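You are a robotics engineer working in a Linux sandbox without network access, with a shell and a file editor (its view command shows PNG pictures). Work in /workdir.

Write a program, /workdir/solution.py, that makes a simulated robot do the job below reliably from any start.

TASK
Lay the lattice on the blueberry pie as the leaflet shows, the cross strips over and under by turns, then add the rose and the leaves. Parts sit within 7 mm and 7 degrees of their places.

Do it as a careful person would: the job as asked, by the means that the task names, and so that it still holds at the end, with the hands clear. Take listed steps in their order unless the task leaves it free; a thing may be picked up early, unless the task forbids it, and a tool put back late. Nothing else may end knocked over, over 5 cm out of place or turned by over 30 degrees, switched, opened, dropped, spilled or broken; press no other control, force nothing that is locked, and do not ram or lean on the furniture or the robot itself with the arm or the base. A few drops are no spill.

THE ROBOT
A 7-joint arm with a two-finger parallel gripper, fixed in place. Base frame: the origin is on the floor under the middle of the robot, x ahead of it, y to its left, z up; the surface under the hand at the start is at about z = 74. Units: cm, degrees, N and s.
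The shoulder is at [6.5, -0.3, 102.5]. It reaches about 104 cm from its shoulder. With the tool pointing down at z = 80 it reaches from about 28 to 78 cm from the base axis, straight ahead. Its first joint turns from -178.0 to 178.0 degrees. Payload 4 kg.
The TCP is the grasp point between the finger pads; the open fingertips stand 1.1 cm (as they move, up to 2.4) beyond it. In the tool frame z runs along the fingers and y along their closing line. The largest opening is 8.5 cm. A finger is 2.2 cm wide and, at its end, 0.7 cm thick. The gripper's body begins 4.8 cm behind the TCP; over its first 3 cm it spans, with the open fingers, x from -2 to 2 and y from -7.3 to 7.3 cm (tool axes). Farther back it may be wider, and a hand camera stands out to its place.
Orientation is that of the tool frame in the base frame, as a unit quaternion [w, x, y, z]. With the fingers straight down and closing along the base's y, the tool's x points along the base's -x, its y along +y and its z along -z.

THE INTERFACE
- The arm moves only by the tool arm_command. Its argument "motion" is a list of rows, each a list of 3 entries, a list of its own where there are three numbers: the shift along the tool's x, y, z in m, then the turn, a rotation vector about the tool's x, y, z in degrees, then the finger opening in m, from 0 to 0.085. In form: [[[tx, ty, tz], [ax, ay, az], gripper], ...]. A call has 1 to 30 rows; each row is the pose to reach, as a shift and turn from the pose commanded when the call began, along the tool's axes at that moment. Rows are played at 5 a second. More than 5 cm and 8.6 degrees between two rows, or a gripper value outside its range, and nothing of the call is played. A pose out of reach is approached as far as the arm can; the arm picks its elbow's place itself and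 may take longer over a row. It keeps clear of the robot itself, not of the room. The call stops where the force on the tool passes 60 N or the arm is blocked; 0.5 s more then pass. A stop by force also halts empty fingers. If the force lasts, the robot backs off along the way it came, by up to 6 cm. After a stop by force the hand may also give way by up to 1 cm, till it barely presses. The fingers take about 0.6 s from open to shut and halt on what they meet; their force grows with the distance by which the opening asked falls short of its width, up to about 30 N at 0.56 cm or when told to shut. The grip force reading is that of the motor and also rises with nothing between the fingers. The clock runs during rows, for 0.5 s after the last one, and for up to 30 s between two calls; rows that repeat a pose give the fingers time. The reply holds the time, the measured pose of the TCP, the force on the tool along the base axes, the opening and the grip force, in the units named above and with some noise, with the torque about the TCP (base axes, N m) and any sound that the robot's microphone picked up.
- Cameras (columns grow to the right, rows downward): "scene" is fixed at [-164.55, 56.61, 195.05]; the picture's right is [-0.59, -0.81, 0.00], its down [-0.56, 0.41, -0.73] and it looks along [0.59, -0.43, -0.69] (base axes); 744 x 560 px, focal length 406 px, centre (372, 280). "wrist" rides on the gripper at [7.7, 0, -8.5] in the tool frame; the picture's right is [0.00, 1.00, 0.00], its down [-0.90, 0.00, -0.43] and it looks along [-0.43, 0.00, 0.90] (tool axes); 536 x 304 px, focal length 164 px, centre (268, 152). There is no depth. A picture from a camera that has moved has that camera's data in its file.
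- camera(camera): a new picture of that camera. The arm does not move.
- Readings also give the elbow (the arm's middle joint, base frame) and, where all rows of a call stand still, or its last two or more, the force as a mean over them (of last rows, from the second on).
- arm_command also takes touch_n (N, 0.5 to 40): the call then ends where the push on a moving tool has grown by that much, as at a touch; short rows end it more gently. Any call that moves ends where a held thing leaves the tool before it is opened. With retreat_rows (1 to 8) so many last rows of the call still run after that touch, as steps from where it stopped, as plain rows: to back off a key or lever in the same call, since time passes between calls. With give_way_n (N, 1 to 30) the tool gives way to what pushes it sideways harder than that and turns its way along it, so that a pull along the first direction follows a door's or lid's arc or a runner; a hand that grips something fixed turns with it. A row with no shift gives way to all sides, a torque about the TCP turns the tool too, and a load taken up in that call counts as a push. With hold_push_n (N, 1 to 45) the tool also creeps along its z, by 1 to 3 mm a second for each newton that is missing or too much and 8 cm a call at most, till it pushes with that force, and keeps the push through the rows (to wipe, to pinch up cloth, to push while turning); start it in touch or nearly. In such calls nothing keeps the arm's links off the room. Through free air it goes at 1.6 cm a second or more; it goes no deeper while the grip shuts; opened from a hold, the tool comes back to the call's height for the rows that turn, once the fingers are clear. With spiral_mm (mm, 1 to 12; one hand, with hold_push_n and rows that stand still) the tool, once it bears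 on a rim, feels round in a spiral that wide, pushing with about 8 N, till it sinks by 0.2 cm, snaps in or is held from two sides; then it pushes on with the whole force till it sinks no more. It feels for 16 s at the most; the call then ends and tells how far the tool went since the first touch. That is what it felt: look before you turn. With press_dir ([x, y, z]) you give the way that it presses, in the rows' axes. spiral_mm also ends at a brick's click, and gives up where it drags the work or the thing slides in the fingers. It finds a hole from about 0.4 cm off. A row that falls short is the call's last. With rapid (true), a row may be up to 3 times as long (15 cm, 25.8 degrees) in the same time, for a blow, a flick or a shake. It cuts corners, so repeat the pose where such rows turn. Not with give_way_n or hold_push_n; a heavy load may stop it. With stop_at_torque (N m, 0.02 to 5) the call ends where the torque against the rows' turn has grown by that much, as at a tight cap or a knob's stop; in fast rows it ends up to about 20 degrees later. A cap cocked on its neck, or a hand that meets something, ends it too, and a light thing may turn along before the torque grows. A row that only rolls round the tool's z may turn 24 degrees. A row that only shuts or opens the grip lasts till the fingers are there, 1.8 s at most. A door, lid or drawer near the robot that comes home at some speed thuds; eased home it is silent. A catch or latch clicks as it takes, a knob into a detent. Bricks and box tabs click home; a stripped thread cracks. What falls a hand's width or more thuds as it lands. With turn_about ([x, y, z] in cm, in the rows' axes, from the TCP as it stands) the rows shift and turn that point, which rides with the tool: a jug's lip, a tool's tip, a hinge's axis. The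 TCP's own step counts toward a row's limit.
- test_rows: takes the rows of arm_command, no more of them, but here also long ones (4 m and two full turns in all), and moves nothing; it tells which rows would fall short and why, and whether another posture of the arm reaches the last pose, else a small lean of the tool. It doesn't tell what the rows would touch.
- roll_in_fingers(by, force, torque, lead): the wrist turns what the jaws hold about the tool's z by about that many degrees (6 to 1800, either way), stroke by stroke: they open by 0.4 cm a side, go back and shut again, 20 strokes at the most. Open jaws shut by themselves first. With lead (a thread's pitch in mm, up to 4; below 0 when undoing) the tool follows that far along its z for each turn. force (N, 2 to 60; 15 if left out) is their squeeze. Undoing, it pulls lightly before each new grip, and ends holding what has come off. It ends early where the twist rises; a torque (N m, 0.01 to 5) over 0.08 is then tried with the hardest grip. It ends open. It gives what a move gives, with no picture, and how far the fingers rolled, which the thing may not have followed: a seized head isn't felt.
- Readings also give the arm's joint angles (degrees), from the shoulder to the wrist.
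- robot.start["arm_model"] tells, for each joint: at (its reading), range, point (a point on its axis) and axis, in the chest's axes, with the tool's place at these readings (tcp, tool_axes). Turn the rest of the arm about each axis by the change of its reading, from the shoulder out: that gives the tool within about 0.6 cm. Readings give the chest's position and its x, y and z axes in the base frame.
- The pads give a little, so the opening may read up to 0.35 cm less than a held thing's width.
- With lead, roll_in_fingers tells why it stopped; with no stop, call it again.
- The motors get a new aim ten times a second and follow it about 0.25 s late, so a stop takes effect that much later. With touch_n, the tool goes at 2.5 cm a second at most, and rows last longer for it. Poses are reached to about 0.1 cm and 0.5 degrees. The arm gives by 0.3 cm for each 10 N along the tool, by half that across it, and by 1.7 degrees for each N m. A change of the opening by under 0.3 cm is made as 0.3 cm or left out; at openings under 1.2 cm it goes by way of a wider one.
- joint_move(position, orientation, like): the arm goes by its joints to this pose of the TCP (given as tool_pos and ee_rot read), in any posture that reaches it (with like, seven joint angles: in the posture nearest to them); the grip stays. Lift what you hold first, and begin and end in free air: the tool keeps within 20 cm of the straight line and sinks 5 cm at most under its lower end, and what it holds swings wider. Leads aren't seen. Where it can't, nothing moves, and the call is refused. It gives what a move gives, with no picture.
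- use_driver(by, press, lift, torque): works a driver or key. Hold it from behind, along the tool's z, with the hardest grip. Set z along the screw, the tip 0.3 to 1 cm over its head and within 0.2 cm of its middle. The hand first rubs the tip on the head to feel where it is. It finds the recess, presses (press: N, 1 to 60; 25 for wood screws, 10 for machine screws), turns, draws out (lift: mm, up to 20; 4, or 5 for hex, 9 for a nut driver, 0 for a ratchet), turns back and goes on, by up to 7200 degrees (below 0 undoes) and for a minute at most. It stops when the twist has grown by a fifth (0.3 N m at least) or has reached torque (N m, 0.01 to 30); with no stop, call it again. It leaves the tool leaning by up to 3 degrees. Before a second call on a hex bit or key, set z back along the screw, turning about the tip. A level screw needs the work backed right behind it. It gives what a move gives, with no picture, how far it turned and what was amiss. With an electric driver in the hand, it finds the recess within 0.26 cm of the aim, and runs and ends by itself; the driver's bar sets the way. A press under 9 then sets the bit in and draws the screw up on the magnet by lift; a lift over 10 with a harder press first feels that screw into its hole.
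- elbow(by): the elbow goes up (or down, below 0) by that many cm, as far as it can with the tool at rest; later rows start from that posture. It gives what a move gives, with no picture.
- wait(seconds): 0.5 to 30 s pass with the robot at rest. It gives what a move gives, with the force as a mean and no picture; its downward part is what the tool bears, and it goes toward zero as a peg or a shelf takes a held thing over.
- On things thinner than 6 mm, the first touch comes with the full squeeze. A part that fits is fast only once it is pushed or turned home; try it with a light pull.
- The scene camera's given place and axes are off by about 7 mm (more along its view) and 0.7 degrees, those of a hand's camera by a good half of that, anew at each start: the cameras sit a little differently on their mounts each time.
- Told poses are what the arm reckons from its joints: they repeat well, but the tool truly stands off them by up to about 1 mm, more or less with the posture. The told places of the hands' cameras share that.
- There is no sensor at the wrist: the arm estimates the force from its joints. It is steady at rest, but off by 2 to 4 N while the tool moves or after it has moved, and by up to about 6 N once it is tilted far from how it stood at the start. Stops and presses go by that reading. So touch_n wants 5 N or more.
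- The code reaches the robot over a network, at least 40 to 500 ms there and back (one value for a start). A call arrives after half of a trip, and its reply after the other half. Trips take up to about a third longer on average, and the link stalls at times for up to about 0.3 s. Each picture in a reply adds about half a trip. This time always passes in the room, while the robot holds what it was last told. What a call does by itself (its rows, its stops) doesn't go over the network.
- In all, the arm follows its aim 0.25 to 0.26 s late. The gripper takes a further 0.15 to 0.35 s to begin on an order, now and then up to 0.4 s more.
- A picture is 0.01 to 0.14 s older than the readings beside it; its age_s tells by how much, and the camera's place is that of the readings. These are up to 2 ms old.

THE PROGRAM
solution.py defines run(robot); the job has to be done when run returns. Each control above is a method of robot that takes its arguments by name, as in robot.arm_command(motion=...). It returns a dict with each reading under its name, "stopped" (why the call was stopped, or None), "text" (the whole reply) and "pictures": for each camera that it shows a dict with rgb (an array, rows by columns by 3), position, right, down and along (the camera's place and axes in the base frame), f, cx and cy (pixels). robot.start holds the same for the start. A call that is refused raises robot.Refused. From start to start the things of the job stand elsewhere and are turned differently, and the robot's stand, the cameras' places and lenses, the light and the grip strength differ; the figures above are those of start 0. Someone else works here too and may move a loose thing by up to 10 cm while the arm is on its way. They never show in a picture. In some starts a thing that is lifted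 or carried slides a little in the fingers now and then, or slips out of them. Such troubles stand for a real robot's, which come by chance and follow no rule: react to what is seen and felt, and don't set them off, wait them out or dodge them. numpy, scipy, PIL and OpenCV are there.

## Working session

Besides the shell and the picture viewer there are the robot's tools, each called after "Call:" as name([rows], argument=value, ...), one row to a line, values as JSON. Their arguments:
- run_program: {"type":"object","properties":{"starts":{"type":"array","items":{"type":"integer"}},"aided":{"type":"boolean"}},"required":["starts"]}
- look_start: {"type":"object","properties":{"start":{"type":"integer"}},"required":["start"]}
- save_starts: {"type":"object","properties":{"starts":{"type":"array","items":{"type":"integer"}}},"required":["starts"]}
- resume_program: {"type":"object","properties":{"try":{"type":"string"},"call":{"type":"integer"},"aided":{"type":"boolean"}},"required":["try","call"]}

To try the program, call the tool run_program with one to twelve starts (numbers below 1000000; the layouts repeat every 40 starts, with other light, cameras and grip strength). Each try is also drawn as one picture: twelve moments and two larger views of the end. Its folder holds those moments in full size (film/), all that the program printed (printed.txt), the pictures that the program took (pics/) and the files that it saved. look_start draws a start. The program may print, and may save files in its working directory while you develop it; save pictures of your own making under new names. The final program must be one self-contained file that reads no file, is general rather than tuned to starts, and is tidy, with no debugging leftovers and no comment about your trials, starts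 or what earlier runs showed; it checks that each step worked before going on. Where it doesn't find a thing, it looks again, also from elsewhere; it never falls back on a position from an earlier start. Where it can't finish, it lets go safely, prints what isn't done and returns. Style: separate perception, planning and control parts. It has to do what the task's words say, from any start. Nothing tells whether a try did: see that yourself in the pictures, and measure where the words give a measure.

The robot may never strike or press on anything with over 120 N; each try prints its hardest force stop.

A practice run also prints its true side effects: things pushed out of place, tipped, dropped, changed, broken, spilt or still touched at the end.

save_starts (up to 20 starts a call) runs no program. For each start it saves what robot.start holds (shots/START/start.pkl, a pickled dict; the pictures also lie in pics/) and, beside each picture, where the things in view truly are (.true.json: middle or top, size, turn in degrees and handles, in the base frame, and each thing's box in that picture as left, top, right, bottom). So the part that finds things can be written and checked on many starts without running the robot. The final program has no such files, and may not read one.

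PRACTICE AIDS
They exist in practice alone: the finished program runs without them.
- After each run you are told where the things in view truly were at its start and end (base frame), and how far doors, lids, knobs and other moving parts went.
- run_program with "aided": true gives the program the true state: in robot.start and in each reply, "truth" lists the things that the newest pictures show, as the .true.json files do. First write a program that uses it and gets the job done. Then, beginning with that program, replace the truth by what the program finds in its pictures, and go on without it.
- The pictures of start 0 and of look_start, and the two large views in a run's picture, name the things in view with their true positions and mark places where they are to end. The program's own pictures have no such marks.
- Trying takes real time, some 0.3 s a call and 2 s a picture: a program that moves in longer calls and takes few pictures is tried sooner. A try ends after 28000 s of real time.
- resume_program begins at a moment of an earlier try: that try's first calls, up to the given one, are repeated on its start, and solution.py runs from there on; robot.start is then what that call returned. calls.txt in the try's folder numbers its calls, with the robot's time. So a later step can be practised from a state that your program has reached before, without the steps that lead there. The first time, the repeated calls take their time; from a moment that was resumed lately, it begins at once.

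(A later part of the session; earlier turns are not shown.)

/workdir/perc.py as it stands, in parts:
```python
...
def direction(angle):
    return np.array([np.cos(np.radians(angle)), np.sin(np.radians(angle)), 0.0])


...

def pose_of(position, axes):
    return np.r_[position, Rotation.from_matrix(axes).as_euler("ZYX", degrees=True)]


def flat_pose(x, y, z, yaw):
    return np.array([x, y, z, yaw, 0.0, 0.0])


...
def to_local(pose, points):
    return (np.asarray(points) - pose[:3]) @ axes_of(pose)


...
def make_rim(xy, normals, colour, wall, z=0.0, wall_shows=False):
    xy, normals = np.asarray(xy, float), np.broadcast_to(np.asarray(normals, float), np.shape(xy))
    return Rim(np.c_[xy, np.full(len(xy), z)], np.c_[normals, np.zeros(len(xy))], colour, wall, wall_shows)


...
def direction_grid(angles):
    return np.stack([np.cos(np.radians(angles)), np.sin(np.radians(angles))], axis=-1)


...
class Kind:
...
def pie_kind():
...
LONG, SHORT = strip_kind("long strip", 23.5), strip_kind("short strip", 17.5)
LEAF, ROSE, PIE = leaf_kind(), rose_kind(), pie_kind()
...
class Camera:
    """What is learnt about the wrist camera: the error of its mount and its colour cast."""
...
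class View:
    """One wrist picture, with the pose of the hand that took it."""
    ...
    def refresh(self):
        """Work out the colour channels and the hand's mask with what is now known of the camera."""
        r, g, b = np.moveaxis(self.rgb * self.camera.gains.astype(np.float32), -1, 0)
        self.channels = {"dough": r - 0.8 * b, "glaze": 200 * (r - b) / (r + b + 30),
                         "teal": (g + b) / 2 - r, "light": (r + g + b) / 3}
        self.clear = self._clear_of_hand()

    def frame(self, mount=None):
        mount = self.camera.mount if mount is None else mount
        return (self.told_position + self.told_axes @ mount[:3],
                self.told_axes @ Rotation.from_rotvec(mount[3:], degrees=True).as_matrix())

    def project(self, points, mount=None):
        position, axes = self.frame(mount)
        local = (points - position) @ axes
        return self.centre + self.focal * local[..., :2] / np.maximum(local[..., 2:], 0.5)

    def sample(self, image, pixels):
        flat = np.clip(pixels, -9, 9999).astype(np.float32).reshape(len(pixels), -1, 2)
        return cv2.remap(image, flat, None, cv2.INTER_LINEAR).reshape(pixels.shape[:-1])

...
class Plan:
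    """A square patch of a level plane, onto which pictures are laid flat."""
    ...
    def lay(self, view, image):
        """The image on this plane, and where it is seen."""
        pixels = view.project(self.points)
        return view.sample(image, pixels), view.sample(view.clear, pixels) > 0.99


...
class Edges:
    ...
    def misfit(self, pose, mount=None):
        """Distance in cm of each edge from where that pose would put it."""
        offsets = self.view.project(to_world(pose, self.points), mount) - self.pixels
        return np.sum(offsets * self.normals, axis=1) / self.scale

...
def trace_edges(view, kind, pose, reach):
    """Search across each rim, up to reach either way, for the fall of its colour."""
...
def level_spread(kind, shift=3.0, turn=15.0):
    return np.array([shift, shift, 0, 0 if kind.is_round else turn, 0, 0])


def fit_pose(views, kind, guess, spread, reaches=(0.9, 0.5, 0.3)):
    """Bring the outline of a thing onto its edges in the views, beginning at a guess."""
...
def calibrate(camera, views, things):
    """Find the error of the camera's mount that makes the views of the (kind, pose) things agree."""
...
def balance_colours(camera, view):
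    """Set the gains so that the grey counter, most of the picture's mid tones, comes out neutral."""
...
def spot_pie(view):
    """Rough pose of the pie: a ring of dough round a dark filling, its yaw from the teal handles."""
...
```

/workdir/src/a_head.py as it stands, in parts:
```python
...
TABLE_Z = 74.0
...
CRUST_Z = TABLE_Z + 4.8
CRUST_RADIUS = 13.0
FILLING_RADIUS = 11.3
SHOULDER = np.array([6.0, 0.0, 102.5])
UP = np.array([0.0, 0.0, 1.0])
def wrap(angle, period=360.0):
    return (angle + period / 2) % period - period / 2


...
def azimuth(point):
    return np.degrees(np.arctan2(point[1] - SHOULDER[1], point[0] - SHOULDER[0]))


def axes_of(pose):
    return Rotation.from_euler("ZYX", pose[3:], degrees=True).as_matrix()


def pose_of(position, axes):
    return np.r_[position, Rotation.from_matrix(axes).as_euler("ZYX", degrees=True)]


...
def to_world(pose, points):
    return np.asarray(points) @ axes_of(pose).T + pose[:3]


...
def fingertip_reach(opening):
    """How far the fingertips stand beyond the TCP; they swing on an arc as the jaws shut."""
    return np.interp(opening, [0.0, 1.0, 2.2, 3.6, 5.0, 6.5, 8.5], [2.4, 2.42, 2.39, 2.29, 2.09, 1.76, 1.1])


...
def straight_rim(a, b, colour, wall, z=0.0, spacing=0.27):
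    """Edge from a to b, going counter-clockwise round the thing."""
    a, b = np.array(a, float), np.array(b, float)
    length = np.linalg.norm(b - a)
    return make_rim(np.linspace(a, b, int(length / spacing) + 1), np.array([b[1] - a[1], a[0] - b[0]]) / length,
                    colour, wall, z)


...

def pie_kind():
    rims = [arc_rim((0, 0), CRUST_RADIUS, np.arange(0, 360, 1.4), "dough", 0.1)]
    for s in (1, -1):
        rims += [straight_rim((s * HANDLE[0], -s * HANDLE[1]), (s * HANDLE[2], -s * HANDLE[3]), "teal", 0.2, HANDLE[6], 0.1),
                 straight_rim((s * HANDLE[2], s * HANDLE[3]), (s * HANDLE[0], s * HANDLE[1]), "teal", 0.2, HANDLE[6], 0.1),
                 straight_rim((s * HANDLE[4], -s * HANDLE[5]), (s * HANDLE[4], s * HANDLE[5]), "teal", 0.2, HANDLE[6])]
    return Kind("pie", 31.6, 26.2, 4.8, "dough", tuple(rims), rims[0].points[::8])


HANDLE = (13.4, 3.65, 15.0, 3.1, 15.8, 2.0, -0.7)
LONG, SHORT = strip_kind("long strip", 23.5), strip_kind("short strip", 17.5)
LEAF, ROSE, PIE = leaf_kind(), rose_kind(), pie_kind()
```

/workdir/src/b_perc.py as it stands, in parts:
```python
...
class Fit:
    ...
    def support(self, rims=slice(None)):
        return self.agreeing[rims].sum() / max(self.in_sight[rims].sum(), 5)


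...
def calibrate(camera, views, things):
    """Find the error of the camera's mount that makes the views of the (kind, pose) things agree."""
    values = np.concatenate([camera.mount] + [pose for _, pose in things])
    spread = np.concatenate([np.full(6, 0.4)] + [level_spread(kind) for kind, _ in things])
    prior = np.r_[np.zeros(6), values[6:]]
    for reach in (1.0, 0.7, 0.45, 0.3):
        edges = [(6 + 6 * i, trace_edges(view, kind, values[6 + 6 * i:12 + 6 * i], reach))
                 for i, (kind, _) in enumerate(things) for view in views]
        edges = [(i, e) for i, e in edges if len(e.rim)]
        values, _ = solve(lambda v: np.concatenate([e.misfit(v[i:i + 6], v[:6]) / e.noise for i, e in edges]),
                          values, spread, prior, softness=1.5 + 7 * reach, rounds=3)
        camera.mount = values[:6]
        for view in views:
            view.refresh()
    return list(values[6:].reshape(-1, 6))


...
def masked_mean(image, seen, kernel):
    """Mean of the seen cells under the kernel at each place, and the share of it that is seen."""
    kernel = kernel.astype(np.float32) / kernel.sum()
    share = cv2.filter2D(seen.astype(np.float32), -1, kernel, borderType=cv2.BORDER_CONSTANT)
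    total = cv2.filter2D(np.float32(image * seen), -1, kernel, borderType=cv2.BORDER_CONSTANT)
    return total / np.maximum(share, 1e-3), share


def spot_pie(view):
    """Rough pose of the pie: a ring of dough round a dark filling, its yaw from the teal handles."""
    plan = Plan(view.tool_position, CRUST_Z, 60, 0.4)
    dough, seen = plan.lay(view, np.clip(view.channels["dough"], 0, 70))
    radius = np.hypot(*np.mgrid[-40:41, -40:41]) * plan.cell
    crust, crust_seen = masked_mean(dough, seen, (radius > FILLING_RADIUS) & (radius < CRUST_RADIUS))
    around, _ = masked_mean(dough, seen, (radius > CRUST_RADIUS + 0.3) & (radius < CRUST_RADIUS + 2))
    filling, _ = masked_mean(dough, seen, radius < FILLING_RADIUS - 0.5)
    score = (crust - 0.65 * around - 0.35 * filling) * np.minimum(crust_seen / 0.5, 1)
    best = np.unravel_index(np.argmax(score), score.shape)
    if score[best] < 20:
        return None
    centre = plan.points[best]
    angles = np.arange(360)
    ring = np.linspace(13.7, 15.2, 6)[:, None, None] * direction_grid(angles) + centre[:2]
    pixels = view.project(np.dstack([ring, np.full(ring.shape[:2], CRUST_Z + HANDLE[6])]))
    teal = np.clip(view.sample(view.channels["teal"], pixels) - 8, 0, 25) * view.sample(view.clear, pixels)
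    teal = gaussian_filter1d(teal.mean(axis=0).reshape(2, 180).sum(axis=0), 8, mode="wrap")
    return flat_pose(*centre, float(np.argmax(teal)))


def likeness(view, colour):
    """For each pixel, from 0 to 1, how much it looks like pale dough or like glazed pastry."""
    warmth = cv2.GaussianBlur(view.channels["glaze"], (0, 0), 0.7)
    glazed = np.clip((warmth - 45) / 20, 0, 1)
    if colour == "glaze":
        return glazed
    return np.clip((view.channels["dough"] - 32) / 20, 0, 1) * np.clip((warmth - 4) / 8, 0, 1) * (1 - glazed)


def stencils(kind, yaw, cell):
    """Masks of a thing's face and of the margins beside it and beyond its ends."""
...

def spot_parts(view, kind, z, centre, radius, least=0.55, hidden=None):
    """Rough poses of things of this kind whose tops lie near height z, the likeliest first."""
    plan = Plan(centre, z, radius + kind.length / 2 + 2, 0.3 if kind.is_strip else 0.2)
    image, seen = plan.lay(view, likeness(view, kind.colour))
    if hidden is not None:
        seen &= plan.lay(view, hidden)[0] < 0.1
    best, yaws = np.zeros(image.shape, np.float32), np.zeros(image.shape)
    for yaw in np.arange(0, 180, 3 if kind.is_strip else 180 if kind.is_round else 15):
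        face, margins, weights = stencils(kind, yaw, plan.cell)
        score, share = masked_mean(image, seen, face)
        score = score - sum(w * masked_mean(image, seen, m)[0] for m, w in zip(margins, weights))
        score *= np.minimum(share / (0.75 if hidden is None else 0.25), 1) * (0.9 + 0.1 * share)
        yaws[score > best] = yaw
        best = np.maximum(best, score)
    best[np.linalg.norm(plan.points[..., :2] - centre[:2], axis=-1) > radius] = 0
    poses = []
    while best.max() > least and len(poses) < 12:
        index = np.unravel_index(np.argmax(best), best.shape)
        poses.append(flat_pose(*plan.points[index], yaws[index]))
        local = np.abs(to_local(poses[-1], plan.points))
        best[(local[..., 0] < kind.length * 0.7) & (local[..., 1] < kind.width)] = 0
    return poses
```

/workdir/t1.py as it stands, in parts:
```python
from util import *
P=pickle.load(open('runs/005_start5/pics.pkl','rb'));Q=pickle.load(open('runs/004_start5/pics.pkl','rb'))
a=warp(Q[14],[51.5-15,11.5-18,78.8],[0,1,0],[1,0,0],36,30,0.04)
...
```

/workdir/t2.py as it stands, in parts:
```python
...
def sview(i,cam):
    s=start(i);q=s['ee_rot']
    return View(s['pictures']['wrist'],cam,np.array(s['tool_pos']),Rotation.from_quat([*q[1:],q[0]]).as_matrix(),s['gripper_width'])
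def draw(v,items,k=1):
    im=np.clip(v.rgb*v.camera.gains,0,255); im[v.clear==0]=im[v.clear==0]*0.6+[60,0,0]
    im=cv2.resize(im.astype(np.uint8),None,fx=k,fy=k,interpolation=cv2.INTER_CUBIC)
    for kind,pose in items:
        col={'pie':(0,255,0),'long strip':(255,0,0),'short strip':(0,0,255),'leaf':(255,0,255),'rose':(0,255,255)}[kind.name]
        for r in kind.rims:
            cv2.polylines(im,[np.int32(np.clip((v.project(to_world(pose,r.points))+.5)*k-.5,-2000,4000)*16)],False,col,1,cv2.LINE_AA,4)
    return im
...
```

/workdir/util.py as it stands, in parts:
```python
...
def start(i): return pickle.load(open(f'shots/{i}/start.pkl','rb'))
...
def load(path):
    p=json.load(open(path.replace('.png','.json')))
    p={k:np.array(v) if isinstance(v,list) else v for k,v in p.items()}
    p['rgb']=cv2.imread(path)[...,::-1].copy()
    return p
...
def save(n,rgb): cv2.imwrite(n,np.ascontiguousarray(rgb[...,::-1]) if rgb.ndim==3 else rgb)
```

View /workdir/v/a.png

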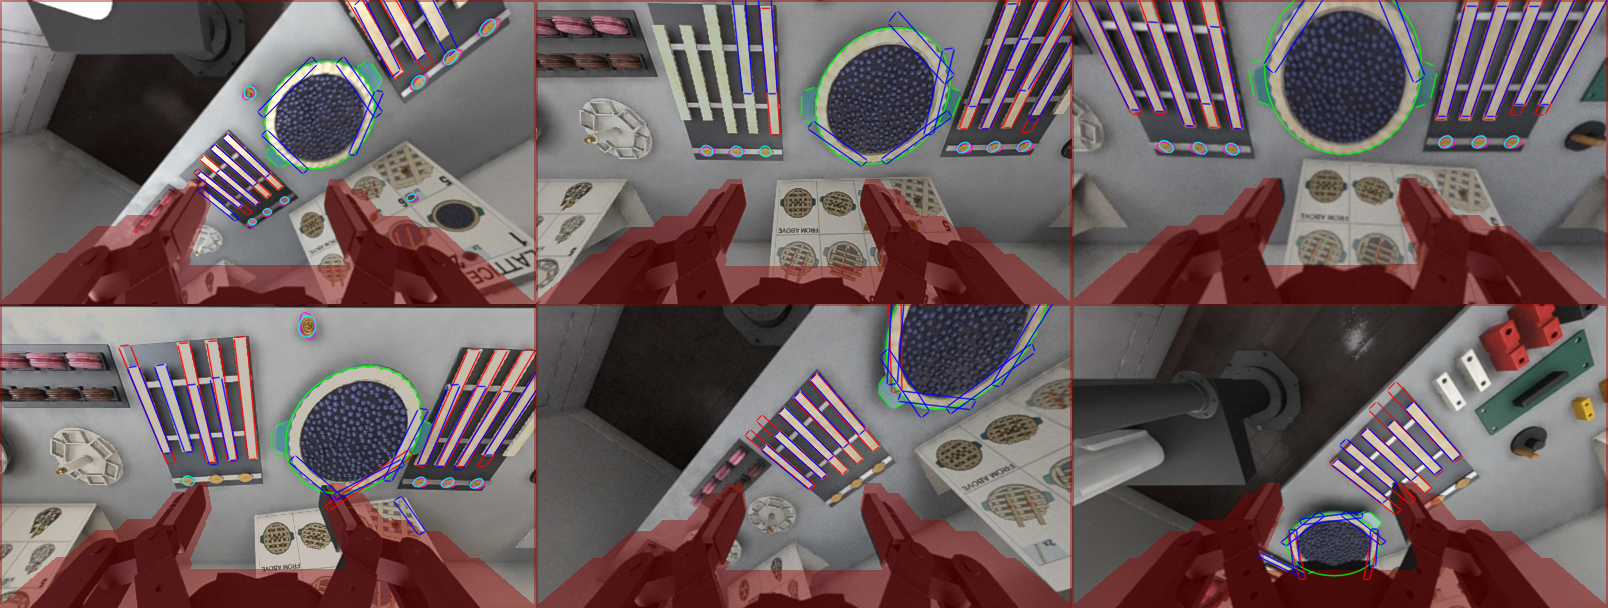

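```bash
cd /workdir; cat > t3.py <<'E'
from t2 import *
import perc
for i in range(20):
    cam=Camera(); v=sview(i,cam); balance_colours(cam,v); p=spot_pie(v); p=fit_pose([v],PIE,p,level_spread(PIE)).pose
    T=json.load(open(f'shots/{i}/pics/000_wrist.true.json'))['things']
    def col(X):
        q=v.project(X); ok=v.sample(v.clear,q)>.99
        if not ok.any(): return '-'
        return ' '.join(f'{c[0]}'+str(np.percentile(v.sample(v.channels[c],q)[ok],[10,50,90]).round().astype(int).tolist()).replace(' ','') for c in ('dough','glaze'))
    S=np.vstack([np.array(t['centre'])+[0,0,.3]+np.linspace(-7,7,20)[:,None]*direction(t['yaw']) for t in T if 'strip' in t['name']])
    L=np.vstack([np.array(t['centre'])+[0,0,.3]+np.linspace(-.7,.7,5)[:,None]*direction(t['yaw']) for t in T if 'leaf' in t['name']])
    ring=lambda r:p[:3]+np.c_[r*direction_grid(np.arange(0,360,3)),np.zeros(120)]
    print(i,'crust',col(ring(12.1)),'strip',col(S),'leaf',col(L),'tab',col(ring(16.3)))
P=pickle.load(open('runs/005_start5/pics.pkl','rb'));Q=pickle.load(open('runs/004_start5/pics.pkl','rb'))
cam=Camera()
def mk(p,w):
    A=np.array([p['right'],p['down'],p['along']]).T; Rt=A@np.array([[0,1,0],[-.9025,0,-.4307],[-.4307,0,.9025]])
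    return View(p,cam,p['position']-Rt@[7.76,.04,-8.28],Rt,w)
V=[mk(P[0],8.5),mk(P[1],3.6),mk(Q[14],8.5),mk(Q[17],8.5),mk(Q[19],8.5),mk(Q[21],8.5),mk(Q[18],8.5),mk(Q[16],8.5)]
balance_colours(cam,V[0]);[v.refresh() for v in V]
T=json.load(open(f'shots/5/pics/000_wrist.true.json'))['things']
things=[(PIE,flat_pose(51.5,11.5,78.8,90))]+[(LONG if 'long' in t['name'] else SHORT if 'short' in t['name'] else LEAF,flat_pose(*t['centre'][:2],75.5,t['yaw'])) for t in T]+[(ROSE,flat_pose(34.5,5,75.4,0))]
t=time.time();R=calibrate(cam,V,things);print(cam.mount.round(2),time.time()-t)
for (k,p0),p in zip(things,R):
    E=[trace_edges(v,k,p,.4) for v in V]; m=np.concatenate([e.misfit(p) for e in E]); r=np.concatenate([e.rim for e in E])
    print(k.name,(p-p0)[[0,1,3]].round(2),[(round(float(np.median(m[r==j])),2),round(float(np.std(m[r==j])),2)) for j in np.unique(r)])
a=draw(V[2],[(PIE,R[0])],3)[200:600,350:1250];b=draw(V[0],[(PIE,R[0])],3)[150:550,400:1300]
save('v/a.png',np.vstack([a,b]))
E
python3 t3.py
```

```text
0 crust d[71,84,94] g[17,20,25] strip d[74,88,93] g[18,21,27] leaf d[103,117,123] g[68,73,79] tab d[20,25,31] g[-3,-2,0]
1 crust d[68,73,77] g[18,21,24] strip d[65,73,79] g[17,22,26] leaf d[91,103,110] g[47,51,55] tab d[21,25,29] g[-2,-1,0]
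2 crust d[59,66,71] g[20,23,28] strip d[62,68,76] g[19,22,29] leaf d[95,108,111] g[71,77,81] tab d[19,23,26] g[-1,0,1]
3 crust d[52,60,66] g[10,16,21] strip d[45,58,69] g[5,14,24] leaf d[104,110,116] g[67,73,78] tab d[19,26,28] g[-2,-1,0]
4 crust d[66,72,78] g[17,21,26] strip d[37,52,65] g[8,13,18] leaf d[82,116,125] g[43,70,79] tab d[17,24,28] g[-4,-1,2]
5 crust d[56,61,65] g[15,18,23] strip d[49,59,68] g[12,17,23] leaf d[59,86,95] g[43,59,70] tab d[15,22,24] g[-7,-3,0]
6 crust d[60,66,72] g[16,21,24] strip d[65,70,77] g[19,22,28] leaf d[98,105,110] g[61,70,74] tab d[22,24,27] g[-2,-1,0]
7 crust d[62,68,76] g[18,20,25] strip d[65,73,81] g[13,18,24] leaf d[109,118,122] g[61,67,77] tab d[8,20,36] g[-8,-3,4]
8 crust d[33,60,68] g[3,17,25] strip d[58,64,71] g[14,18,25] leaf d[95,104,108] g[58,70,73] tab d[14,22,36] g[-5,-2,4]
9 crust d[54,65,70] g[12,18,23] strip d[51,68,78] g[13,19,25] leaf d[65,117,129] g[29,71,81] tab d[19,22,25] g[-4,-2,-1]
10 crust d[22,55,67] g[-2,10,19] strip d[18,52,66] g[8,12,19] leaf d[50,111,119] g[29,63,68] tab d[21,31,67] g[-2,0,21]
11 crust d[15,61,70] g[-7,17,23] strip d[59,69,77] g[13,21,28] leaf d[71,100,113] g[36,52,71] tab d[17,24,67] g[-3,-1,20]
12 crust d[1,62,74] g[-19,15,22] strip d[62,69,78] g[12,17,24] leaf d[19,77,104] g[4,41,52] tab d[21,26,27] g[-3,-2,-1]
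13 crust d[44,62,68] g[13,19,23] strip d[48,66,79] g[15,21,28] leaf d[99,105,123] g[69,74,76] tab d[22,26,46] g[-3,1,10]
14 crust d[60,71,77] g[13,19,24] strip d[70,77,83] g[18,21,27] leaf d[101,106,117] g[54,60,68] tab d[21,26,29] g[-2,-1,0]
15 crust d[64,70,75] g[20,22,28] strip d[67,75,80] g[17,21,26] leaf d[104,109,111] g[56,60,64] tab d[15,22,25] g[-5,-2,1]
16 crust d[58,64,69] g[12,15,19] strip d[62,68,75] g[13,16,21] leaf d[91,105,110] g[63,71,76] tab d[20,22,24] g[-5,-3,0]
17 crust d[6,65,75] g[6,18,22] strip d[71,77,86] g[18,21,28] leaf d[31,39,44] g[3,9,13] tab d[10,25,39] g[-4,-1,6]
18 crust d[22,59,70] g[-1,14,19] strip d[60,69,77] g[13,18,23] leaf d[105,113,117] g[56,66,70] tab d[10,21,49] g[-9,-4,12]
19 crust d[50,61,69] g[13,16,20] strip d[60,68,74] g[14,19,24] leaf d[91,100,111] g[51,56,66] tab d[8,19,23] g[-10,-5,3]
[ 0.34  0.48  1.06  0.1  -0.31  0.54] 2.6889164447784424
pie [-0.19  0.17  0.33] [(0.18, 0.18), (-0.02, 0.04), (0.32, 0.01), (0.2, 0.03), (0.09, 0.12), (-0.0, 0.03), (0.02, 0.03)]
short strip [0.04 0.15 0.68] [(-0.0, 0.06), (-0.03, 0.03), (-0.03, 0.03)]
long strip [0.04 0.11 0.58] [(0.0, 0.05), (0.02, 0.03), (-0.02, 0.02), (-0.05, 0.02)]
short strip [-0.01  0.13  0.61] [(0.01, 0.07), (-0.01, 0.03), (-0.04, 0.02), (-0.06, 0.04)]
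short strip [-0.18  0.06  0.45] [(0.0, 0.02), (-0.03, 0.01), (-0.05, 0.03)]
long strip [-0.04  0.1   0.6 ] [(-0.0, 0.04), (0.03, 0.03), (-0.02, 0.02), (-0.04, 0.02)]
long strip [-0.02  0.1   0.57] [(0.01, 0.04), (0.02, 0.04), (-0.03, 0.02), (-0.06, 0.03)]
long strip [-0.1   0.07  0.51] [(0.0, 0.03), (-0.01, 0.01), (-0.03, 0.02)]
short strip [-0.11  0.07  0.51] [(-0.0, 0.03), (-0.02, 0.01), (-0.1, 0.02)]
long strip [-0.04  0.07  0.52] [(0.0, 0.03), (0.0, 0.01), (-0.01, 0.0)]
long strip [-0.09  0.07  0.51] [(0.0, 0.03), (0.0, 0.01)]
leaf [-0.09  0.13 12.51] [(-0.01, 0.13), (-0.02, 0.12)]
leaf [-0.11  0.1   3.57] [(-0.01, 0.11), (0.03, 0.12)]
leaf [-0.05  0.06  2.75] [(-0.01, 0.09), (0.02, 0.1)]
leaf [0.04 0.09 1.34] [(0.04, 0.09), (0.07, 0.09)]
leaf [0.04 0.06 0.7 ] [(0.04, 0.11), (0.07, 0.09)]
leaf [ 0.06  0.04 -1.76] [(0.02, 0.08), (0.02, 0.08)]
rose [-0.02  0.16  0.  ] [(0.04, 0.16)]
```

View /workdir/v/a.png

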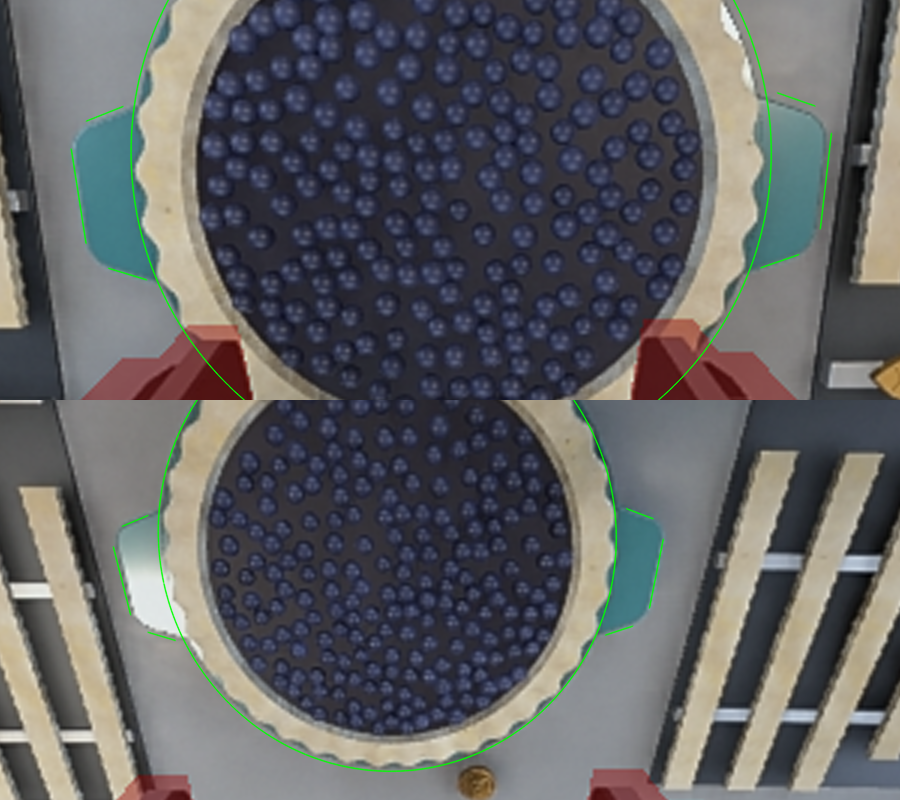

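```bash
cd /workdir; cat > t3.py <<'E'
from t2 import *
import perc
from scipy.optimize import least_squares
P=pickle.load(open('runs/005_start5/pics.pkl','rb'));Q=pickle.load(open('runs/004_start5/pics.pkl','rb'))
cam=Camera()
def mk(p,w):
    A=np.array([p['right'],p['down'],p['along']]).T; Rt=A@np.array([[0,1,0],[-.9025,0,-.4307],[-.4307,0,.9025]])
    return View(p,cam,p['position']-Rt@[7.76,.04,-8.28],Rt,w)
V=[mk(P[0],8.5),mk(P[1],3.6),mk(Q[14],8.5),mk(Q[17],8.5),mk(Q[19],8.5),mk(Q[21],8.5),mk(Q[18],8.5),mk(Q[16],8.5)]
balance_colours(cam,V[0]);[v.refresh() for v in V]
T=json.load(open(f'shots/5/pics/000_wrist.true.json'))['things']
things=[(LONG if 'long' in t['name'] else SHORT,flat_pose(*t['centre'][:2],75.5,t['yaw'])) for t in T if 'strip' in t['name']]
R=calibrate(cam,V,things);print(cam.mount.round(2))
V+=[mk(P[6],3.4),mk(Q[15],8.5),mk(P[4],2)]
pose=flat_pose(51.5,11.55,78.8,90.2)
perc.CRUST_RADIUS=12.7; perc.HANDLE=(13.4, 3.5, 14.8, 3.0, 15.7, 1.8, -0.7); K=perc.pie_kind()
E=[trace_edges(v,K,pose,.6) for v in V]
def back(e,sel,z):
    o,A=e.view.frame(); d=np.c_[(e.pixels[sel]-e.view.centre)/e.view.focal,np.ones(sel.sum())]@A.T
    return o+d*((z-o[2])/d[:,2:])
def res(x,out=False):
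    X=np.vstack([back(e,e.rim==0,x[3]) for e in E])[:,:2]-x[:2]
    if out: return X
    return np.hypot(*X.T)-x[2]
r=least_squares(res,[51.5,11.5,12.7,78.8],loss='soft_l1',f_scale=.2);print(r.x,np.std(r.fun))
X=res(r.x,True);th=np.arctan2(X[:,1],X[:,0])-np.pi/2
best=sorted([(abs(np.mean(r.fun*np.exp(-1j*n*th)))*2,n,np.degrees(np.angle(np.mean(r.fun*np.exp(1j*n*th))))) for n in range(1,70)])[::-1][:3];print(best)
def res2(x):
    o=[]
    for e in E:
        for j in range(1,7):
            L=to_local(flat_pose(x[0],x[1],0,x[2]),back(e,e.rim==j,x[3])); a,b=np.abs(L[:,0]),np.abs(L[:,1])
            o.append(a-x[4] if j%3==0 else b-(x[5]+x[6]*(a-14)))
    return np.concatenate(o)
r=least_squares(res2,[51.5,11.5,90,78.1,15.7,3.3,-.3],loss='soft_l1',f_scale=.05);print(r.x,np.median(abs(r.fun)))
pl=Plan(r.x,r.x[3],17,.03);im=np.dstack([pl.lay(V[2],V[2].rgb[...,c].copy())[0] for c in range(3)])
im=np.ascontiguousarray(im[380:760].astype(np.uint8)); im2=np.dstack([pl.lay(V[2],V[2].rgb[...,c].copy())[0] for c in range(3)]).transpose(1,0,2)[380:760].astype(np.uint8).copy()
for k in range(-16,17): cv2.line(im2,(566+int(k/.03),0),(566+int(k/.03),10),(255,0,0))
save('v/a.png',im2)
# inner edge
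for nm,rad,z in (('inner',11.0,78.8),):
    an=np.arange(0,360,2);k=Kind('i',1,1,1,'dough',(make_rim(rad*direction_grid(an),-direction_grid(an),'dough',0),),None)
    print([np.median(trace_edges(v,k,pose,.5).misfit(pose)).round(2) for v in (V[0],V[2],V[8],V[9])])
E
python3 t3.py
```

```text
[ 0.35  0.48  1.08  0.1  -0.33  0.55]
[51.41370649 11.57418293 12.76492796 78.53253107] 0.14501648796141065
[(np.float64(0.14411811804346467), 36, np.float64(-176.887308202327)), (np.float64(0.02179910381601918), 32, np.float64(-145.8216064449689)), (np.float64(0.021674780174022006), 2, np.float64(-179.8256955138269))]
[51.44643578 11.58202227 90.03371893 78.04279616 15.72384603  3.34750334
 -0.3434106 ] 0.024286558188013174
[np.float64(-0.12), np.float64(-0.06), np.float64(-0.1), np.float64(-0.04)]
```

```bash
cd /workdir; python3 - <<'E'
s=open('src/a_head.py').read()
a=s.index('def pie_kind'); b=s.index('LONG, SHORT =')
s=s[:a]+'''def pie_kind():
    """The crimped edge of the crust, then the three edges of each handle; x runs through the handles."""
    angles = np.arange(0, 360, 1.43)
    crimp = np.radians(36 * angles)
    radius, slope = CRUST_RADIUS - 0.15 * np.cos(crimp), np.degrees(np.arctan(0.36 * np.sin(crimp)))
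    rims = [make_rim(radius[:, None] * direction_grid(angles), direction_grid(angles - slope), "dough", 0.1, -0.27)]
    for s in (1, -1):
        for a, b, spacing in (((13.5, -3.52), (14.8, -3.07), 0.1), ((14.8, 3.07), (13.5, 3.52), 0.1),
                              ((15.72, -1.8), (15.72, 1.8), 0.25)):
            rims.append(straight_rim(s * np.array(a), s * np.array(b), "teal", 0.2, HANDLE_Z - CRUST_Z, spacing))
    return Kind("pie", 31.6, 26.2, 4.8, "dough", tuple(rims), rims[0].points[::8])


'''+s[b:]
s=s.replace('CRUST_RADIUS = 13.0\nFILLING_RADIUS = 11.3','HANDLE_Z = TABLE_Z + 4.04\nCRUST_RADIUS = 12.76\nFILLING_RADIUS = 10.9')
open('src/a_head.py','w').write(s)
s=open('src/b_perc.py').read()
s=s.replace('CRUST_Z + HANDLE[6]','HANDLE_Z')
s=s.replace('np.clip((warmth - 45) / 20, 0, 1)','np.clip((warmth - 33) / 12, 0, 1)').replace('np.clip((view.channels["dough"] - 32) / 20, 0, 1) * np.clip((warmth - 4) / 8, 0, 1)','np.clip((view.channels["dough"] - 30) / 14, 0, 1) * np.clip((warmth - 1) / 6, 0, 1)')
s=s.replace('[np.full(6, 0.4)]','[[0.5, 0.5, 0.8, 0.5, 0.5, 0.5]]')
a=s.index('def spot_parts')
s=s[:a]+'''def spot_parts(view, kinds, z, centre, radius, hidden=None, least=0.55):
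    """Rough (kind, pose) of things of like colour whose tops lie near height z, the likeliest first.

    Pixels in the hidden mask count neither for a thing nor against it."""
    plan = Plan(centre, z, radius + kinds[0].length / 2 + 2, 0.3 if kinds[0].is_strip else 0.2)
    image, seen = plan.lay(view, likeness(view, kinds[0].colour))
    if hidden is not None:
        seen &= plan.lay(view, hidden)[0] < 0.1
    shapes = [(kind, yaw) for kind in kinds
              for yaw in np.arange(0, 180, 3 if kind.is_strip else 180 if kind.is_round else 15)]
    best, which = np.zeros(image.shape, np.float32), np.zeros(image.shape, int)
    for number, (kind, yaw) in enumerate(shapes):
        face, margins, weights = stencils(kind, yaw, plan.cell)
        score, share = masked_mean(image, seen, face)
        score = score - sum(w * masked_mean(image, seen, m)[0] for m, w in zip(margins, weights))
        score *= np.minimum(share / (0.75 if hidden is None else 0.25), 1) * (0.9 + 0.1 * share)
        which[score > best] = number
        best = np.maximum(best, score)
    best[np.linalg.norm(plan.points[..., :2] - centre[:2], axis=-1) > radius] = 0
    found = []
    while best.max() > least and len(found) < 20:
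        index = np.unravel_index(np.argmax(best), best.shape)
        kind, yaw = shapes[which[index]]
        found.append((kind, flat_pose(*plan.points[index], yaw)))
        local = np.abs(to_local(found[-1][1], plan.points))
        best[(local[..., 0] < kind.length * 0.7) & (local[..., 1] < kind.width)] = 0
    return found


'''
open('src/b_perc.py','w').write(s)
E
cat > src/c_plan.py <<'E'
# ======================================================================================
# Planning
# ======================================================================================

@dataclass(frozen=True, eq=False)
class Place:
    """Where a part belongs, in the pie's axes; layer counts the strips that lie under it."""
    name: str
    kind: Kind
    x: float
    y: float
    yaw: float
    layer: int

    def pose(self, pie):
        middle = to_world(pie, [self.x, self.y, 0.5 * self.layer + self.kind.height])
        return flat_pose(*middle, pie[3] + self.yaw)


def leaflet_places():
    """The leaflet's steps 2 to 6: the cross strips lie over three strips and under the two between them."""
    pitch = 4.4
    places = [Place("bottom strip", SHORT if i else LONG, i * pitch, 0, 90, 0) for i in (0, -2, 2)]
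    places += [Place("cross strip", SHORT if abs(i) == 2 else LONG, 0, i * pitch, 0, 1) for i in (0, -1, 1, -2, 2)]
    places += [Place("top strip", LONG, i * pitch, 0, 90, 2) for i in (-1, 1)]
    places += [Place("rose", ROSE, 0, 0, 0, 2)]
    places += [Place("leaf", LEAF, i * pitch, j * pitch, np.degrees(np.arctan2(j, i)), 3)
               for j in (0, -1.5, 1.5) for i in (-1, 1)]
    return places


@dataclass(frozen=True, eq=False)
class Hand:
    """A pose of the tool: the camera looks toward heading, and tilt swings the fingers that way."""
    position: np.ndarray
    heading: float
    tilt: float = 0.0

    @property
    def axes(self):
        return Rotation.from_euler("ZY", [self.heading, 180 - self.tilt], degrees=True).as_matrix()

    @property
    def twist(self):
        """Turn of the wrist from the middle of its range, where the camera looks back at the robot."""
        return wrap(self.heading - azimuth(self.position) - 180)

    @property
    def stretch(self):
        """Distance from the shoulder to the wrist."""
        return np.linalg.norm(self.position - 31.0 * self.axes[:, 2] - SHOULDER)

    def in_reach(self):
        return 26.0 < self.stretch < 72.0 and abs(self.twist) < 140

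    def shifted(self, by):
        return Hand(self.position + by, self.heading, self.tilt)

    def at_height(self, z):
        return self.shifted((z - self.position[2]) * UP)

    def pose_in_hand(self, pose):
        return pose_of((pose[:3] - self.position) @ self.axes, self.axes.T @ axes_of(pose))

    def pose_in_world(self, pose):
        return pose_of(self.axes @ pose[:3] + self.position, self.axes @ axes_of(pose))


def facing(pose, heading):
    """The same thing, described so that its x points within a quarter turn of that heading."""
    if abs(wrap(pose[3] - heading)) <= 90:
        return pose
    return pose_of(pose[:3], axes_of(pose) * [-1, -1, 1])


TIP_CLEARANCE = 0.08   # the fingertips stay this far above a part's underside, off whatever bears it
HOVER = 8.5            # height over the grasp from which the camera sees the whole part
GRIP_OFFSET = {LONG: 1.6}  # gripping this far toward the camera brings a long strip's end into view


def grasp_options(kind, pose):
    """Ways to pinch a part across its width, as (cost, hand); far parts need a leaning hand."""
    skews = (0,) if kind.is_strip else (0, -8, 8, -15, 15)
    yaws = azimuth(pose) + np.arange(0, 360, 15) if kind.is_round else (pose[3], pose[3] + 180)
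    for yaw in yaws:
        part = flat_pose(*pose[:3], yaw) if kind.is_round else facing(pose, yaw)
        for skew in (0,) if kind.is_round else skews:
            for lean in range(0, -46, -3):
                slant, depth = np.radians(-lean), kind.height - TIP_CLEARANCE
                touch = 0.75 * min(depth, 1.0)
                corner = (min(touch / max(np.tan(slant), 1e-6), 2.2 * np.cos(slant)) - touch * np.tan(slant)) / 2
                hand = Hand(np.zeros(3), part[3] + skew, lean - part[4])
                low_corner = to_world(part, [corner - GRIP_OFFSET.get(kind, 0.0), 0, -min(depth, 1.1)])
                hand = hand.shifted(low_corner - hand.axes @ [-1.1, 0, fingertip_reach(kind.width)])
                if hand.in_reach() and hand.shifted(HOVER * UP).in_reach():
                    yield -lean + 1.2 * abs(skew) + 0.05 * abs(hand.twist), hand
                    break


def laying_hand(kind, held, target):
    """The hand that brings a part, held at that pose in the tool's axes, onto its target; or None."""
    length = axes_of(held)[:, 0]
    tilt = np.degrees(np.arctan2(-length[2], -length[0]))
    askew = Hand(np.zeros(3), 0, -tilt).pose_in_world(held)[3]
    yaws = azimuth(target) + np.arange(0, 360, 15) if kind.is_round else (target[3], target[3] + 180)
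    hands = [Hand(np.zeros(3), yaw - askew, -tilt) for yaw in yaws]
    hands = [hand.shifted(target[:3] - hand.axes @ held[:3]) for hand in hands]
    hands = [hand for hand in hands if hand.in_reach() and hand.shifted(HOVER * UP).in_reach()]
    return min(hands, key=lambda hand: abs(hand.twist), default=None)


def plan_grasp(kind, pose, target):
    """The easiest grasp from which the part can also be laid on its target, or None."""
    for _, hand in sorted(grasp_options(kind, pose), key=lambda option: option[0]):
        if laying_hand(kind, held_pose(kind, pose, hand), target) is not None:
            return hand
    return None


def held_pose(kind, pose, hand):
    """Pose of a part in the tool's axes once that hand has taken it."""
    return hand.pose_in_hand(flat_pose(*pose[:3], hand.heading) if kind.is_round else facing(pose, hand.heading))


def viewpoint(point, heading, height, tilt=0.0):
    """A hand at that height from which the point is in view, drawn in till it is within reach."""
    hand = Hand(np.array([point[0], point[1], height]), heading, tilt)
    inward = -direction(azimuth(point))
    for _ in range(40):
        if hand.stretch >= 70:
            hand = hand.shifted(inward)
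        elif np.linalg.norm((hand.position - SHOULDER)[:2]) < 28:
            hand = hand.shifted(-inward)
    return hand


E
cat > src/d_ctl.py <<'E'
# ======================================================================================
# Control
# ======================================================================================

class Trouble(Exception):
    """The job cannot go on."""


class Arm:
    """Moves the hand through absolute poses and takes pictures."""

    def __init__(self, robot):
        self.robot, self.camera, self.opening = robot, Camera(), 8.5
        self._read(robot.start, trust=1.0)

    def _read(self, reply, trust):
        """Take in a reply. Rows count from the commanded pose, which is kept in step with the readings."""
        w, x, y, z = reply["ee_rot"]
        position, rotation = np.array(reply["tool_pos"], float), Rotation.from_quat([x, y, z, w])
        if trust == 1.0:
            self._aim, self._turn = position, rotation
        else:
            self._aim = self._aim + trust * (position - self._aim)
            self._turn = Rotation.from_rotvec(trust * (rotation * self._turn.inv()).as_rotvec()) * self._turn
        self.axes = rotation.as_matrix()
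        self.hand = Hand(position, np.degrees(np.arctan2(-self.axes[0, 1], self.axes[1, 1])),
                         np.degrees(np.arctan2(-self.axes[2, 0], -self.axes[2, 2])))
        self.width, self.squeeze = reply["gripper_width"], reply["grasp_force"]

    def unwind(self, hand):
        """Go to a pose in free air with the elbow up and the wrist in the middle of its range."""
        x, y, z, w = Rotation.from_matrix(hand.axes).as_quat()
        self._read(self.robot.joint_move(position=hand.position.tolist(), orientation=[w, x, y, z],
                                         like=[azimuth(hand.position), 25, 0, 90, 0, 65, hand.twist]), trust=1.0)

    def move(self, *goals, opening=None, step=4.0, **options):
        """Pass through the goals in straight lines; tells whether the last one was reached."""
        self.opening = self.opening if opening is None else opening
        path, here = [], self.hand
        for goal in goals:
            turn = goal.twist - here.twist + wrap(azimuth(goal.position) - azimuth(here.position))
            shift, lean = goal.position - here.position, goal.tilt - here.tilt
            count = int(max(np.linalg.norm(shift) / step, np.hypot(turn, lean) / 7.5)) + 1
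            path += [Hand(here.position + k * shift, here.heading + k * turn, here.tilt + k * lean)
                     for k in np.arange(1, count + 1) / count]
            here = goal
        path.append(path[-1])
        for first in range(0, len(path), 22):
            if not self._play(path[first:first + 22], options):
                return False
        return np.linalg.norm(self.hand.position - here.position) < 0.5

    def _play(self, path, options):
        back = self._turn.inv()
        rows = [[(back.apply(hand.position - self._aim) / 100).tolist(),
                 (back * Rotation.from_matrix(hand.axes)).as_rotvec(degrees=True).tolist(),
                 self.opening / 100] for hand in path]
        reply = self.robot.arm_command(motion=rows, **options)
        self._aim, self._turn = path[-1].position, Rotation.from_matrix(path[-1].axes)
        self._read(reply, trust=1.0 if reply["stopped"] else 0.3)
        return not reply["stopped"]

    def travel(self, goal, height, opening=None):
        """Go to the goal, keeping the TCP at that height or above while it moves sideways."""
        up = [self.hand.at_height(height)] if self.hand.position[2] < height - 0.3 else []
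        over = [goal.at_height(height)] if goal.position[2] < height - 0.3 else []
        return self.move(*up, *over, goal, opening=opening)

    def lower(self, goal):
        """Come down onto the goal slowly, stopping at a touch."""
        gap = self.hand.position[2] - goal.position[2]
        near = goal.shifted(1.5 * UP)
        if (gap > 3 or np.linalg.norm((self.hand.position - goal.position)[:2]) > 0.3) and not self.move(near, step=3.0):
            return False
        return self.move(goal, step=0.5, touch_n=7)

    def grip(self, opening):
        self.opening = opening
        self._read(self.robot.arm_command(motion=[[[0, 0, 0], [0, 0, 0], opening / 100]]), trust=0.0)

    def holds(self):
        return self.width > self.opening + 0.08 or self.squeeze > 1.2

    def view_of(self, picture):
        return View(picture, self.camera, self.hand.position, self.axes, self.width)

    def look(self):
        return self.view_of(self.robot.camera(camera="wrist")["pictures"]["wrist"])


E
cat > src/e_job.py <<'E'
SQ={LONG:[1.8,1.7,1.6,1.8,1.7,1.5],SHORT:[1.8,1.7,1.9,1.6],LEAF:[2.0,1.9,1.8,2.1,2.0,1.9],ROSE:[2.3]}
def run(robot):
    arm=Arm(robot); cam=arm.camera
    v=arm.view_of(robot.start['pictures']['wrist']); balance_colours(cam,v)
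    pie=spot_pie(v); pie[3]=azimuth(pie)+90+wrap(pie[3]-azimuth(pie)-90,180)
    L=pie[3]-90
    arm.unwind(viewpoint(pie[:3]-2*direction(L),L+180,103)); V=[arm.look()]
    balance_colours(cam,V[0])
    for h,z,t in ((L+90,90,-12),(L+180,88,0),(L+270,90,-12)):
        arm.move(viewpoint(pie,h,z,t)); V.append(arm.look())
    p=spot_pie(V[0]); pie=facing(p,pie[3])
    parts=[(k,q) for k,q in spot_parts(V[0],(LONG,SHORT),75.5,pie,52) if np.linalg.norm((q-pie)[:2])>16]
    fits=[fit_pose([V[0]],k,q,level_spread(k)) for k,q in parts]
    print([(f.kind.name,round(f.support(),2)) for f in fits])
    things=[(PIE,pie)]+[(f.kind,f.pose) for f in fits if f.support()>.4]
    poses=calibrate(cam,V,things); pie=poses[0]; print('mount',cam.mount.round(2),'pie',pie.round(2))
    parts=[[k,q] for (k,_),q in zip(things[1:],poses[1:])]
    for k,q in spot_parts(V[0],(LEAF,),75.3,pie,52):
        l=to_local(pie,q[:3]); print('blob',l.round(1))
        if abs(l[0])>15 and abs(l[0])<47 and -20<l[1]<0: parts.append([LEAF,q+[0,0,.2,0,0,0]])
        elif abs(l[0])<18 and l[1]>10: parts.append([ROSE,q+[0,0,.1,0,0,0]])
    for place in leaflet_places():
        k=place.kind; target=place.pose(pie)
        c=[p for p in parts if p[0] is k]
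        if not c: print('no',k.name); continue
        part=min(c,key=lambda p:np.linalg.norm((p[1]-target)[:2])) if k is not LEAF else max(c,key=lambda p:np.linalg.norm((p[1]-SHOULDER.tolist()[:1]*6)[:2]*[1,1]+[0,6]))
        parts=[p for p in parts if p is not part]; pose=part[1]
        for _ in range(3):
            g=plan_grasp(k,pose,target)
            arm.travel(g.shifted(HOVER*UP),86,opening=k.width+1.6); v=arm.look()
            f=fit_pose([v],k,pose,level_spread(k)); note('hover',k,f)
            if f.support()>.6: pose=f.pose; break
            c=spot_parts(v,(k,),pose[2],pose,12); print('   respot',c)
            if c: pose=c[0][1]
        g=plan_grasp(k,pose,target); print('==',place.name,k.name,'tilt',round(g.tilt),'twist',round(g.twist),'stretch',round(g.stretch,1))
        ok=arm.lower(g); arm.grip(SQ[k].pop(0)); print('   grip',ok,(arm.hand.position-g.position).round(2),arm.opening,arm.width,arm.squeeze)
        held=held_pose(k,pose,arm.hand); h=laying_hand(k,held,target)
        arm.move(arm.hand.at_height(h.position[2]+2.5)); v=arm.look(); note('lift',k,None,arm.hand.pose_in_world(held))
        arm.move(h.shifted(2.5*UP-2.5*direction(h.heading)*k.is_strip)); v=arm.look(); note('over',k,None,arm.hand.pose_in_world(held))
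        print('   hold',arm.width,arm.squeeze)
        f=fit_pose([v],PIE,pie,level_spread(PIE,turn=1)); print('   pie',(f.pose-pie)[[0,1,3]].round(2),round(f.support([0]),2),f.in_sight[0])
        ok=arm.lower(h.shifted(0.1*UP)); arm.grip(k.width+0.9)
        arm.move(arm.hand.shifted(3*UP),viewpoint(pie,h.heading,92,-5)); v=arm.look()
        f=fit_pose([v],k,target,level_spread(k)); note('after',k,f,target)
        f=fit_pose([v],PIE,pie,level_spread(PIE)); print('   pie',ok,(f.pose-pie)[[0,1,3]].round(2),round(f.support([0]),2))
        if f.support([0])<.5:
            p=spot_pie(v); pie=fit_pose([v],PIE,facing(p,pie[3]),level_spread(PIE)).pose; print('PIE MOVED',pie)
E
cat > src/z_dev.py <<'E'


# ---- practice harness ----
import pickle, time, traceback
_LOG = dict(truth=None, views=[], events=[])
def note(tag, kind, fit=None, expect=None):
    pose = fit.pose if fit is not None else expect
    s = f'   {tag} #{len(_LOG["views"])-1} {kind.name}'
    if fit is not None:
        s += f' fit {fit.pose.round(2).tolist()} sup {fit.agreeing.tolist()}/{fit.in_sight.tolist()}'
    T = [t for t in _LOG['truth'] or [] if kind.name.split()[0] in t['name'] and 'leaflet' not in t['name']]
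    if T:
        t = min(T, key=lambda t: np.linalg.norm(np.array(t['centre']) - pose[:3]))
        c = np.array(t['centre']) + [0, 0, kind.height / 2]
        c[2] = sum(t['foot_top_z']) / 2 + kind.height / 2
        for nm, p in (('fit', fit.pose if fit is not None else None), ('exp', expect)):
            if p is not None:
                s += f' | true-{nm} {to_local(p, c).round(2).tolist()} {0 if kind.is_round else wrap(t["yaw"] - p[3], 180):.1f}'
        s += f' tilt {t["tilt"]}'
    print(s)
    _LOG['events'].append((tag, len(_LOG['views']) - 1, kind.name, None if fit is None else fit.pose, expect))
class _Spy:
    def __init__(s, r): s.r = r; s.start = r.start; s.Refused = r.Refused; s.n = 0
    def __getattr__(s, name):
        def call(**kw):
            r = getattr(s.r, name)(**kw); s.n += 1
            if 'truth' in r: _LOG['truth'] = r['truth']
            if r.get('stopped'): print('   STOP call', s.n, r['stopped'][:150], r.get('tool_pos'), r.get('joint angles'))
            extra = [k for k in r if 'sound' in k or 'heard' in k]
            if extra: print('   SOUND', [r[k] for k in extra])
            if 'joint angles' in r: _LOG.setdefault('joints', []).append(r['joint angles']); _LOG['t'] = r['time_s']
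            _LOG['n'] = s.n
            return r
        return call
_view_of = Arm.view_of
def _spy_view(self, picture):
    v = _view_of(self, picture)
    _LOG['views'].append(dict(picture=picture, pos=v.tool_position, axes=v.tool_axes, opening=v.opening, truth=_LOG['truth'], call=_LOG.get('n', 0)))
    _LOG['camera'] = self.camera
    return v
Arm.view_of = _spy_view
_run = run
def run(robot):
    t0 = time.process_time()
    try:
        _run(_Spy(robot))
    except Exception:
        print(traceback.format_exc())
    J = np.array(_LOG.get('joints', [[0] * 7]))
    print('joints', J.min(0), J.max(0), 'time', _LOG.get('t'), 'cpu', round(time.process_time() - t0), 'pics', len(_LOG['views']))
    cam = _LOG.pop('camera'); _LOG['mount'], _LOG['gains'] = cam.mount, cam.gains
    pickle.dump(_LOG, open('log.pkl', 'wb'))
E
cat > mk.sh <<'E'
cat src/a_head.py src/b_perc.py src/c_plan.py src/d_ctl.py > perc.py
cat perc.py src/e_job.py src/z_dev.py > solution.py
E
sh mk.sh; python3 -c "
from perc import *
pie=flat_pose(32,48,78.8,135)
pl=leaflet_places()
for k,p,t in ((LEAF,flat_pose(12.3,83.2,75.5,-43),pl[11]),(LEAF,flat_pose(17.7,78.2,75.5,-43),pl[12]),(LEAF,flat_pose(23.1,73.1,75.5,-43),pl[13]),(SHORT,flat_pose(-1.1,72.8,75.5,47),pl[1]),(LONG,flat_pose(40,30,75.5,47),pl[3]),(ROSE,flat_pose(24,24,75.4,0),pl[10])):
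    g=plan_grasp(k,p,t.pose(pie)); h=held_pose(k,p,g); l=laying_hand(k,h,t.pose(pie)); print(g,h.round(2),l,l.pose_in_world(h).round(2),t.pose(pie).round(2),sep='\n  ')
"; df -h /workdir | tail -1
```

```text
Hand(position=array([12.95972947, 82.58479232, 77.53770114]), heading=np.float64(-43.0), tilt=np.float64(-45.0))
  [ -0.8   -0.     2.08 180.    45.   180.  ]
  Hand(position=array([35.74912698, 44.25087302, 82.83770114]), heading=np.float64(315.0), tilt=np.float64(-45.00000000000001))
  [ 35.11  44.89  80.8  -45.     0.     0.  ]
  [ 35.11  44.89  80.8  315.     0.     0.  ]
Hand(position=array([18.07417236, 77.85107863, 77.67154459]), heading=np.float64(-43.0), tilt=np.float64(-33.0))
  [ -0.75   0.     2.1  180.    33.   180.  ]
  Hand(position=array([29.25049741, 50.74950259, 82.97154459]), heading=np.float64(315.0), tilt=np.float64(-33.00000000000001))
  [ 28.89  51.11  80.8  -45.     0.    -0.  ]
  [ 28.89  51.11  80.8  135.     0.     0.  ]
Hand(position=array([23.18888451, 73.01711386, 77.67935725]), heading=np.float64(-43.0), tilt=np.float64(-18.0))
  [ -0.56  -0.     2.11 180.    18.   180.  ]
  Hand(position=array([39.65900048, 49.5318001 , 82.97935725]), heading=np.float64(191.3099324740202), tilt=np.float64(-18.0))
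  [  39.78   49.56   80.8  -168.69   -0.      0.  ]
  [39.78 49.56 80.8  11.31  0.    0.  ]
Hand(position=array([-1.27519959, 72.61212144, 77.61265305]), heading=np.float64(-133.0), tilt=np.float64(-9.0))
  [-8.00e-02 -0.00e+00  2.13e+00  1.80e+02  9.00e+00  1.80e+02]
  Hand(position=array([38.04088994, 41.5958106 , 81.41265305]), heading=np.float64(225.0), tilt=np.float64(-9.0))
  [  38.22   41.78   79.3  -135.      0.     -0.  ]
  [ 38.22  41.78  79.3  225.     0.     0.  ]
Hand(position=array([41.09119738, 31.17016592, 77.47      ]), heading=np.float64(-133.0), tilt=np.float64(0.0))
  [  -1.6    -0.      1.97 -180.      0.   -180.  ]
  Hand(position=array([30.86862915, 49.13137085, 81.77      ]), heading=np.float64(315.0), tilt=np.float64(0.0))
  [ 32.   48.   79.8 -45.    0.    0. ]
  [ 32.   48.   79.8 135.    0.    0. ]
Hand(position=array([24.  , 24.  , 76.64]), heading=np.float64(233.13010235415598), tilt=np.float64(0.0))
  [  0.     0.     1.24 180.     0.   180.  ]
  Hand(position=array([32.  , 48.  , 82.44]), heading=np.float64(241.55707137563667), tilt=np.float64(0.0))
  [  32.     48.     81.2  -118.44   -0.      0.  ]
  [ 32.   48.   81.2 135.    0.    0. ]
/dev/vda        252G  1.5G   80G   2% /
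```

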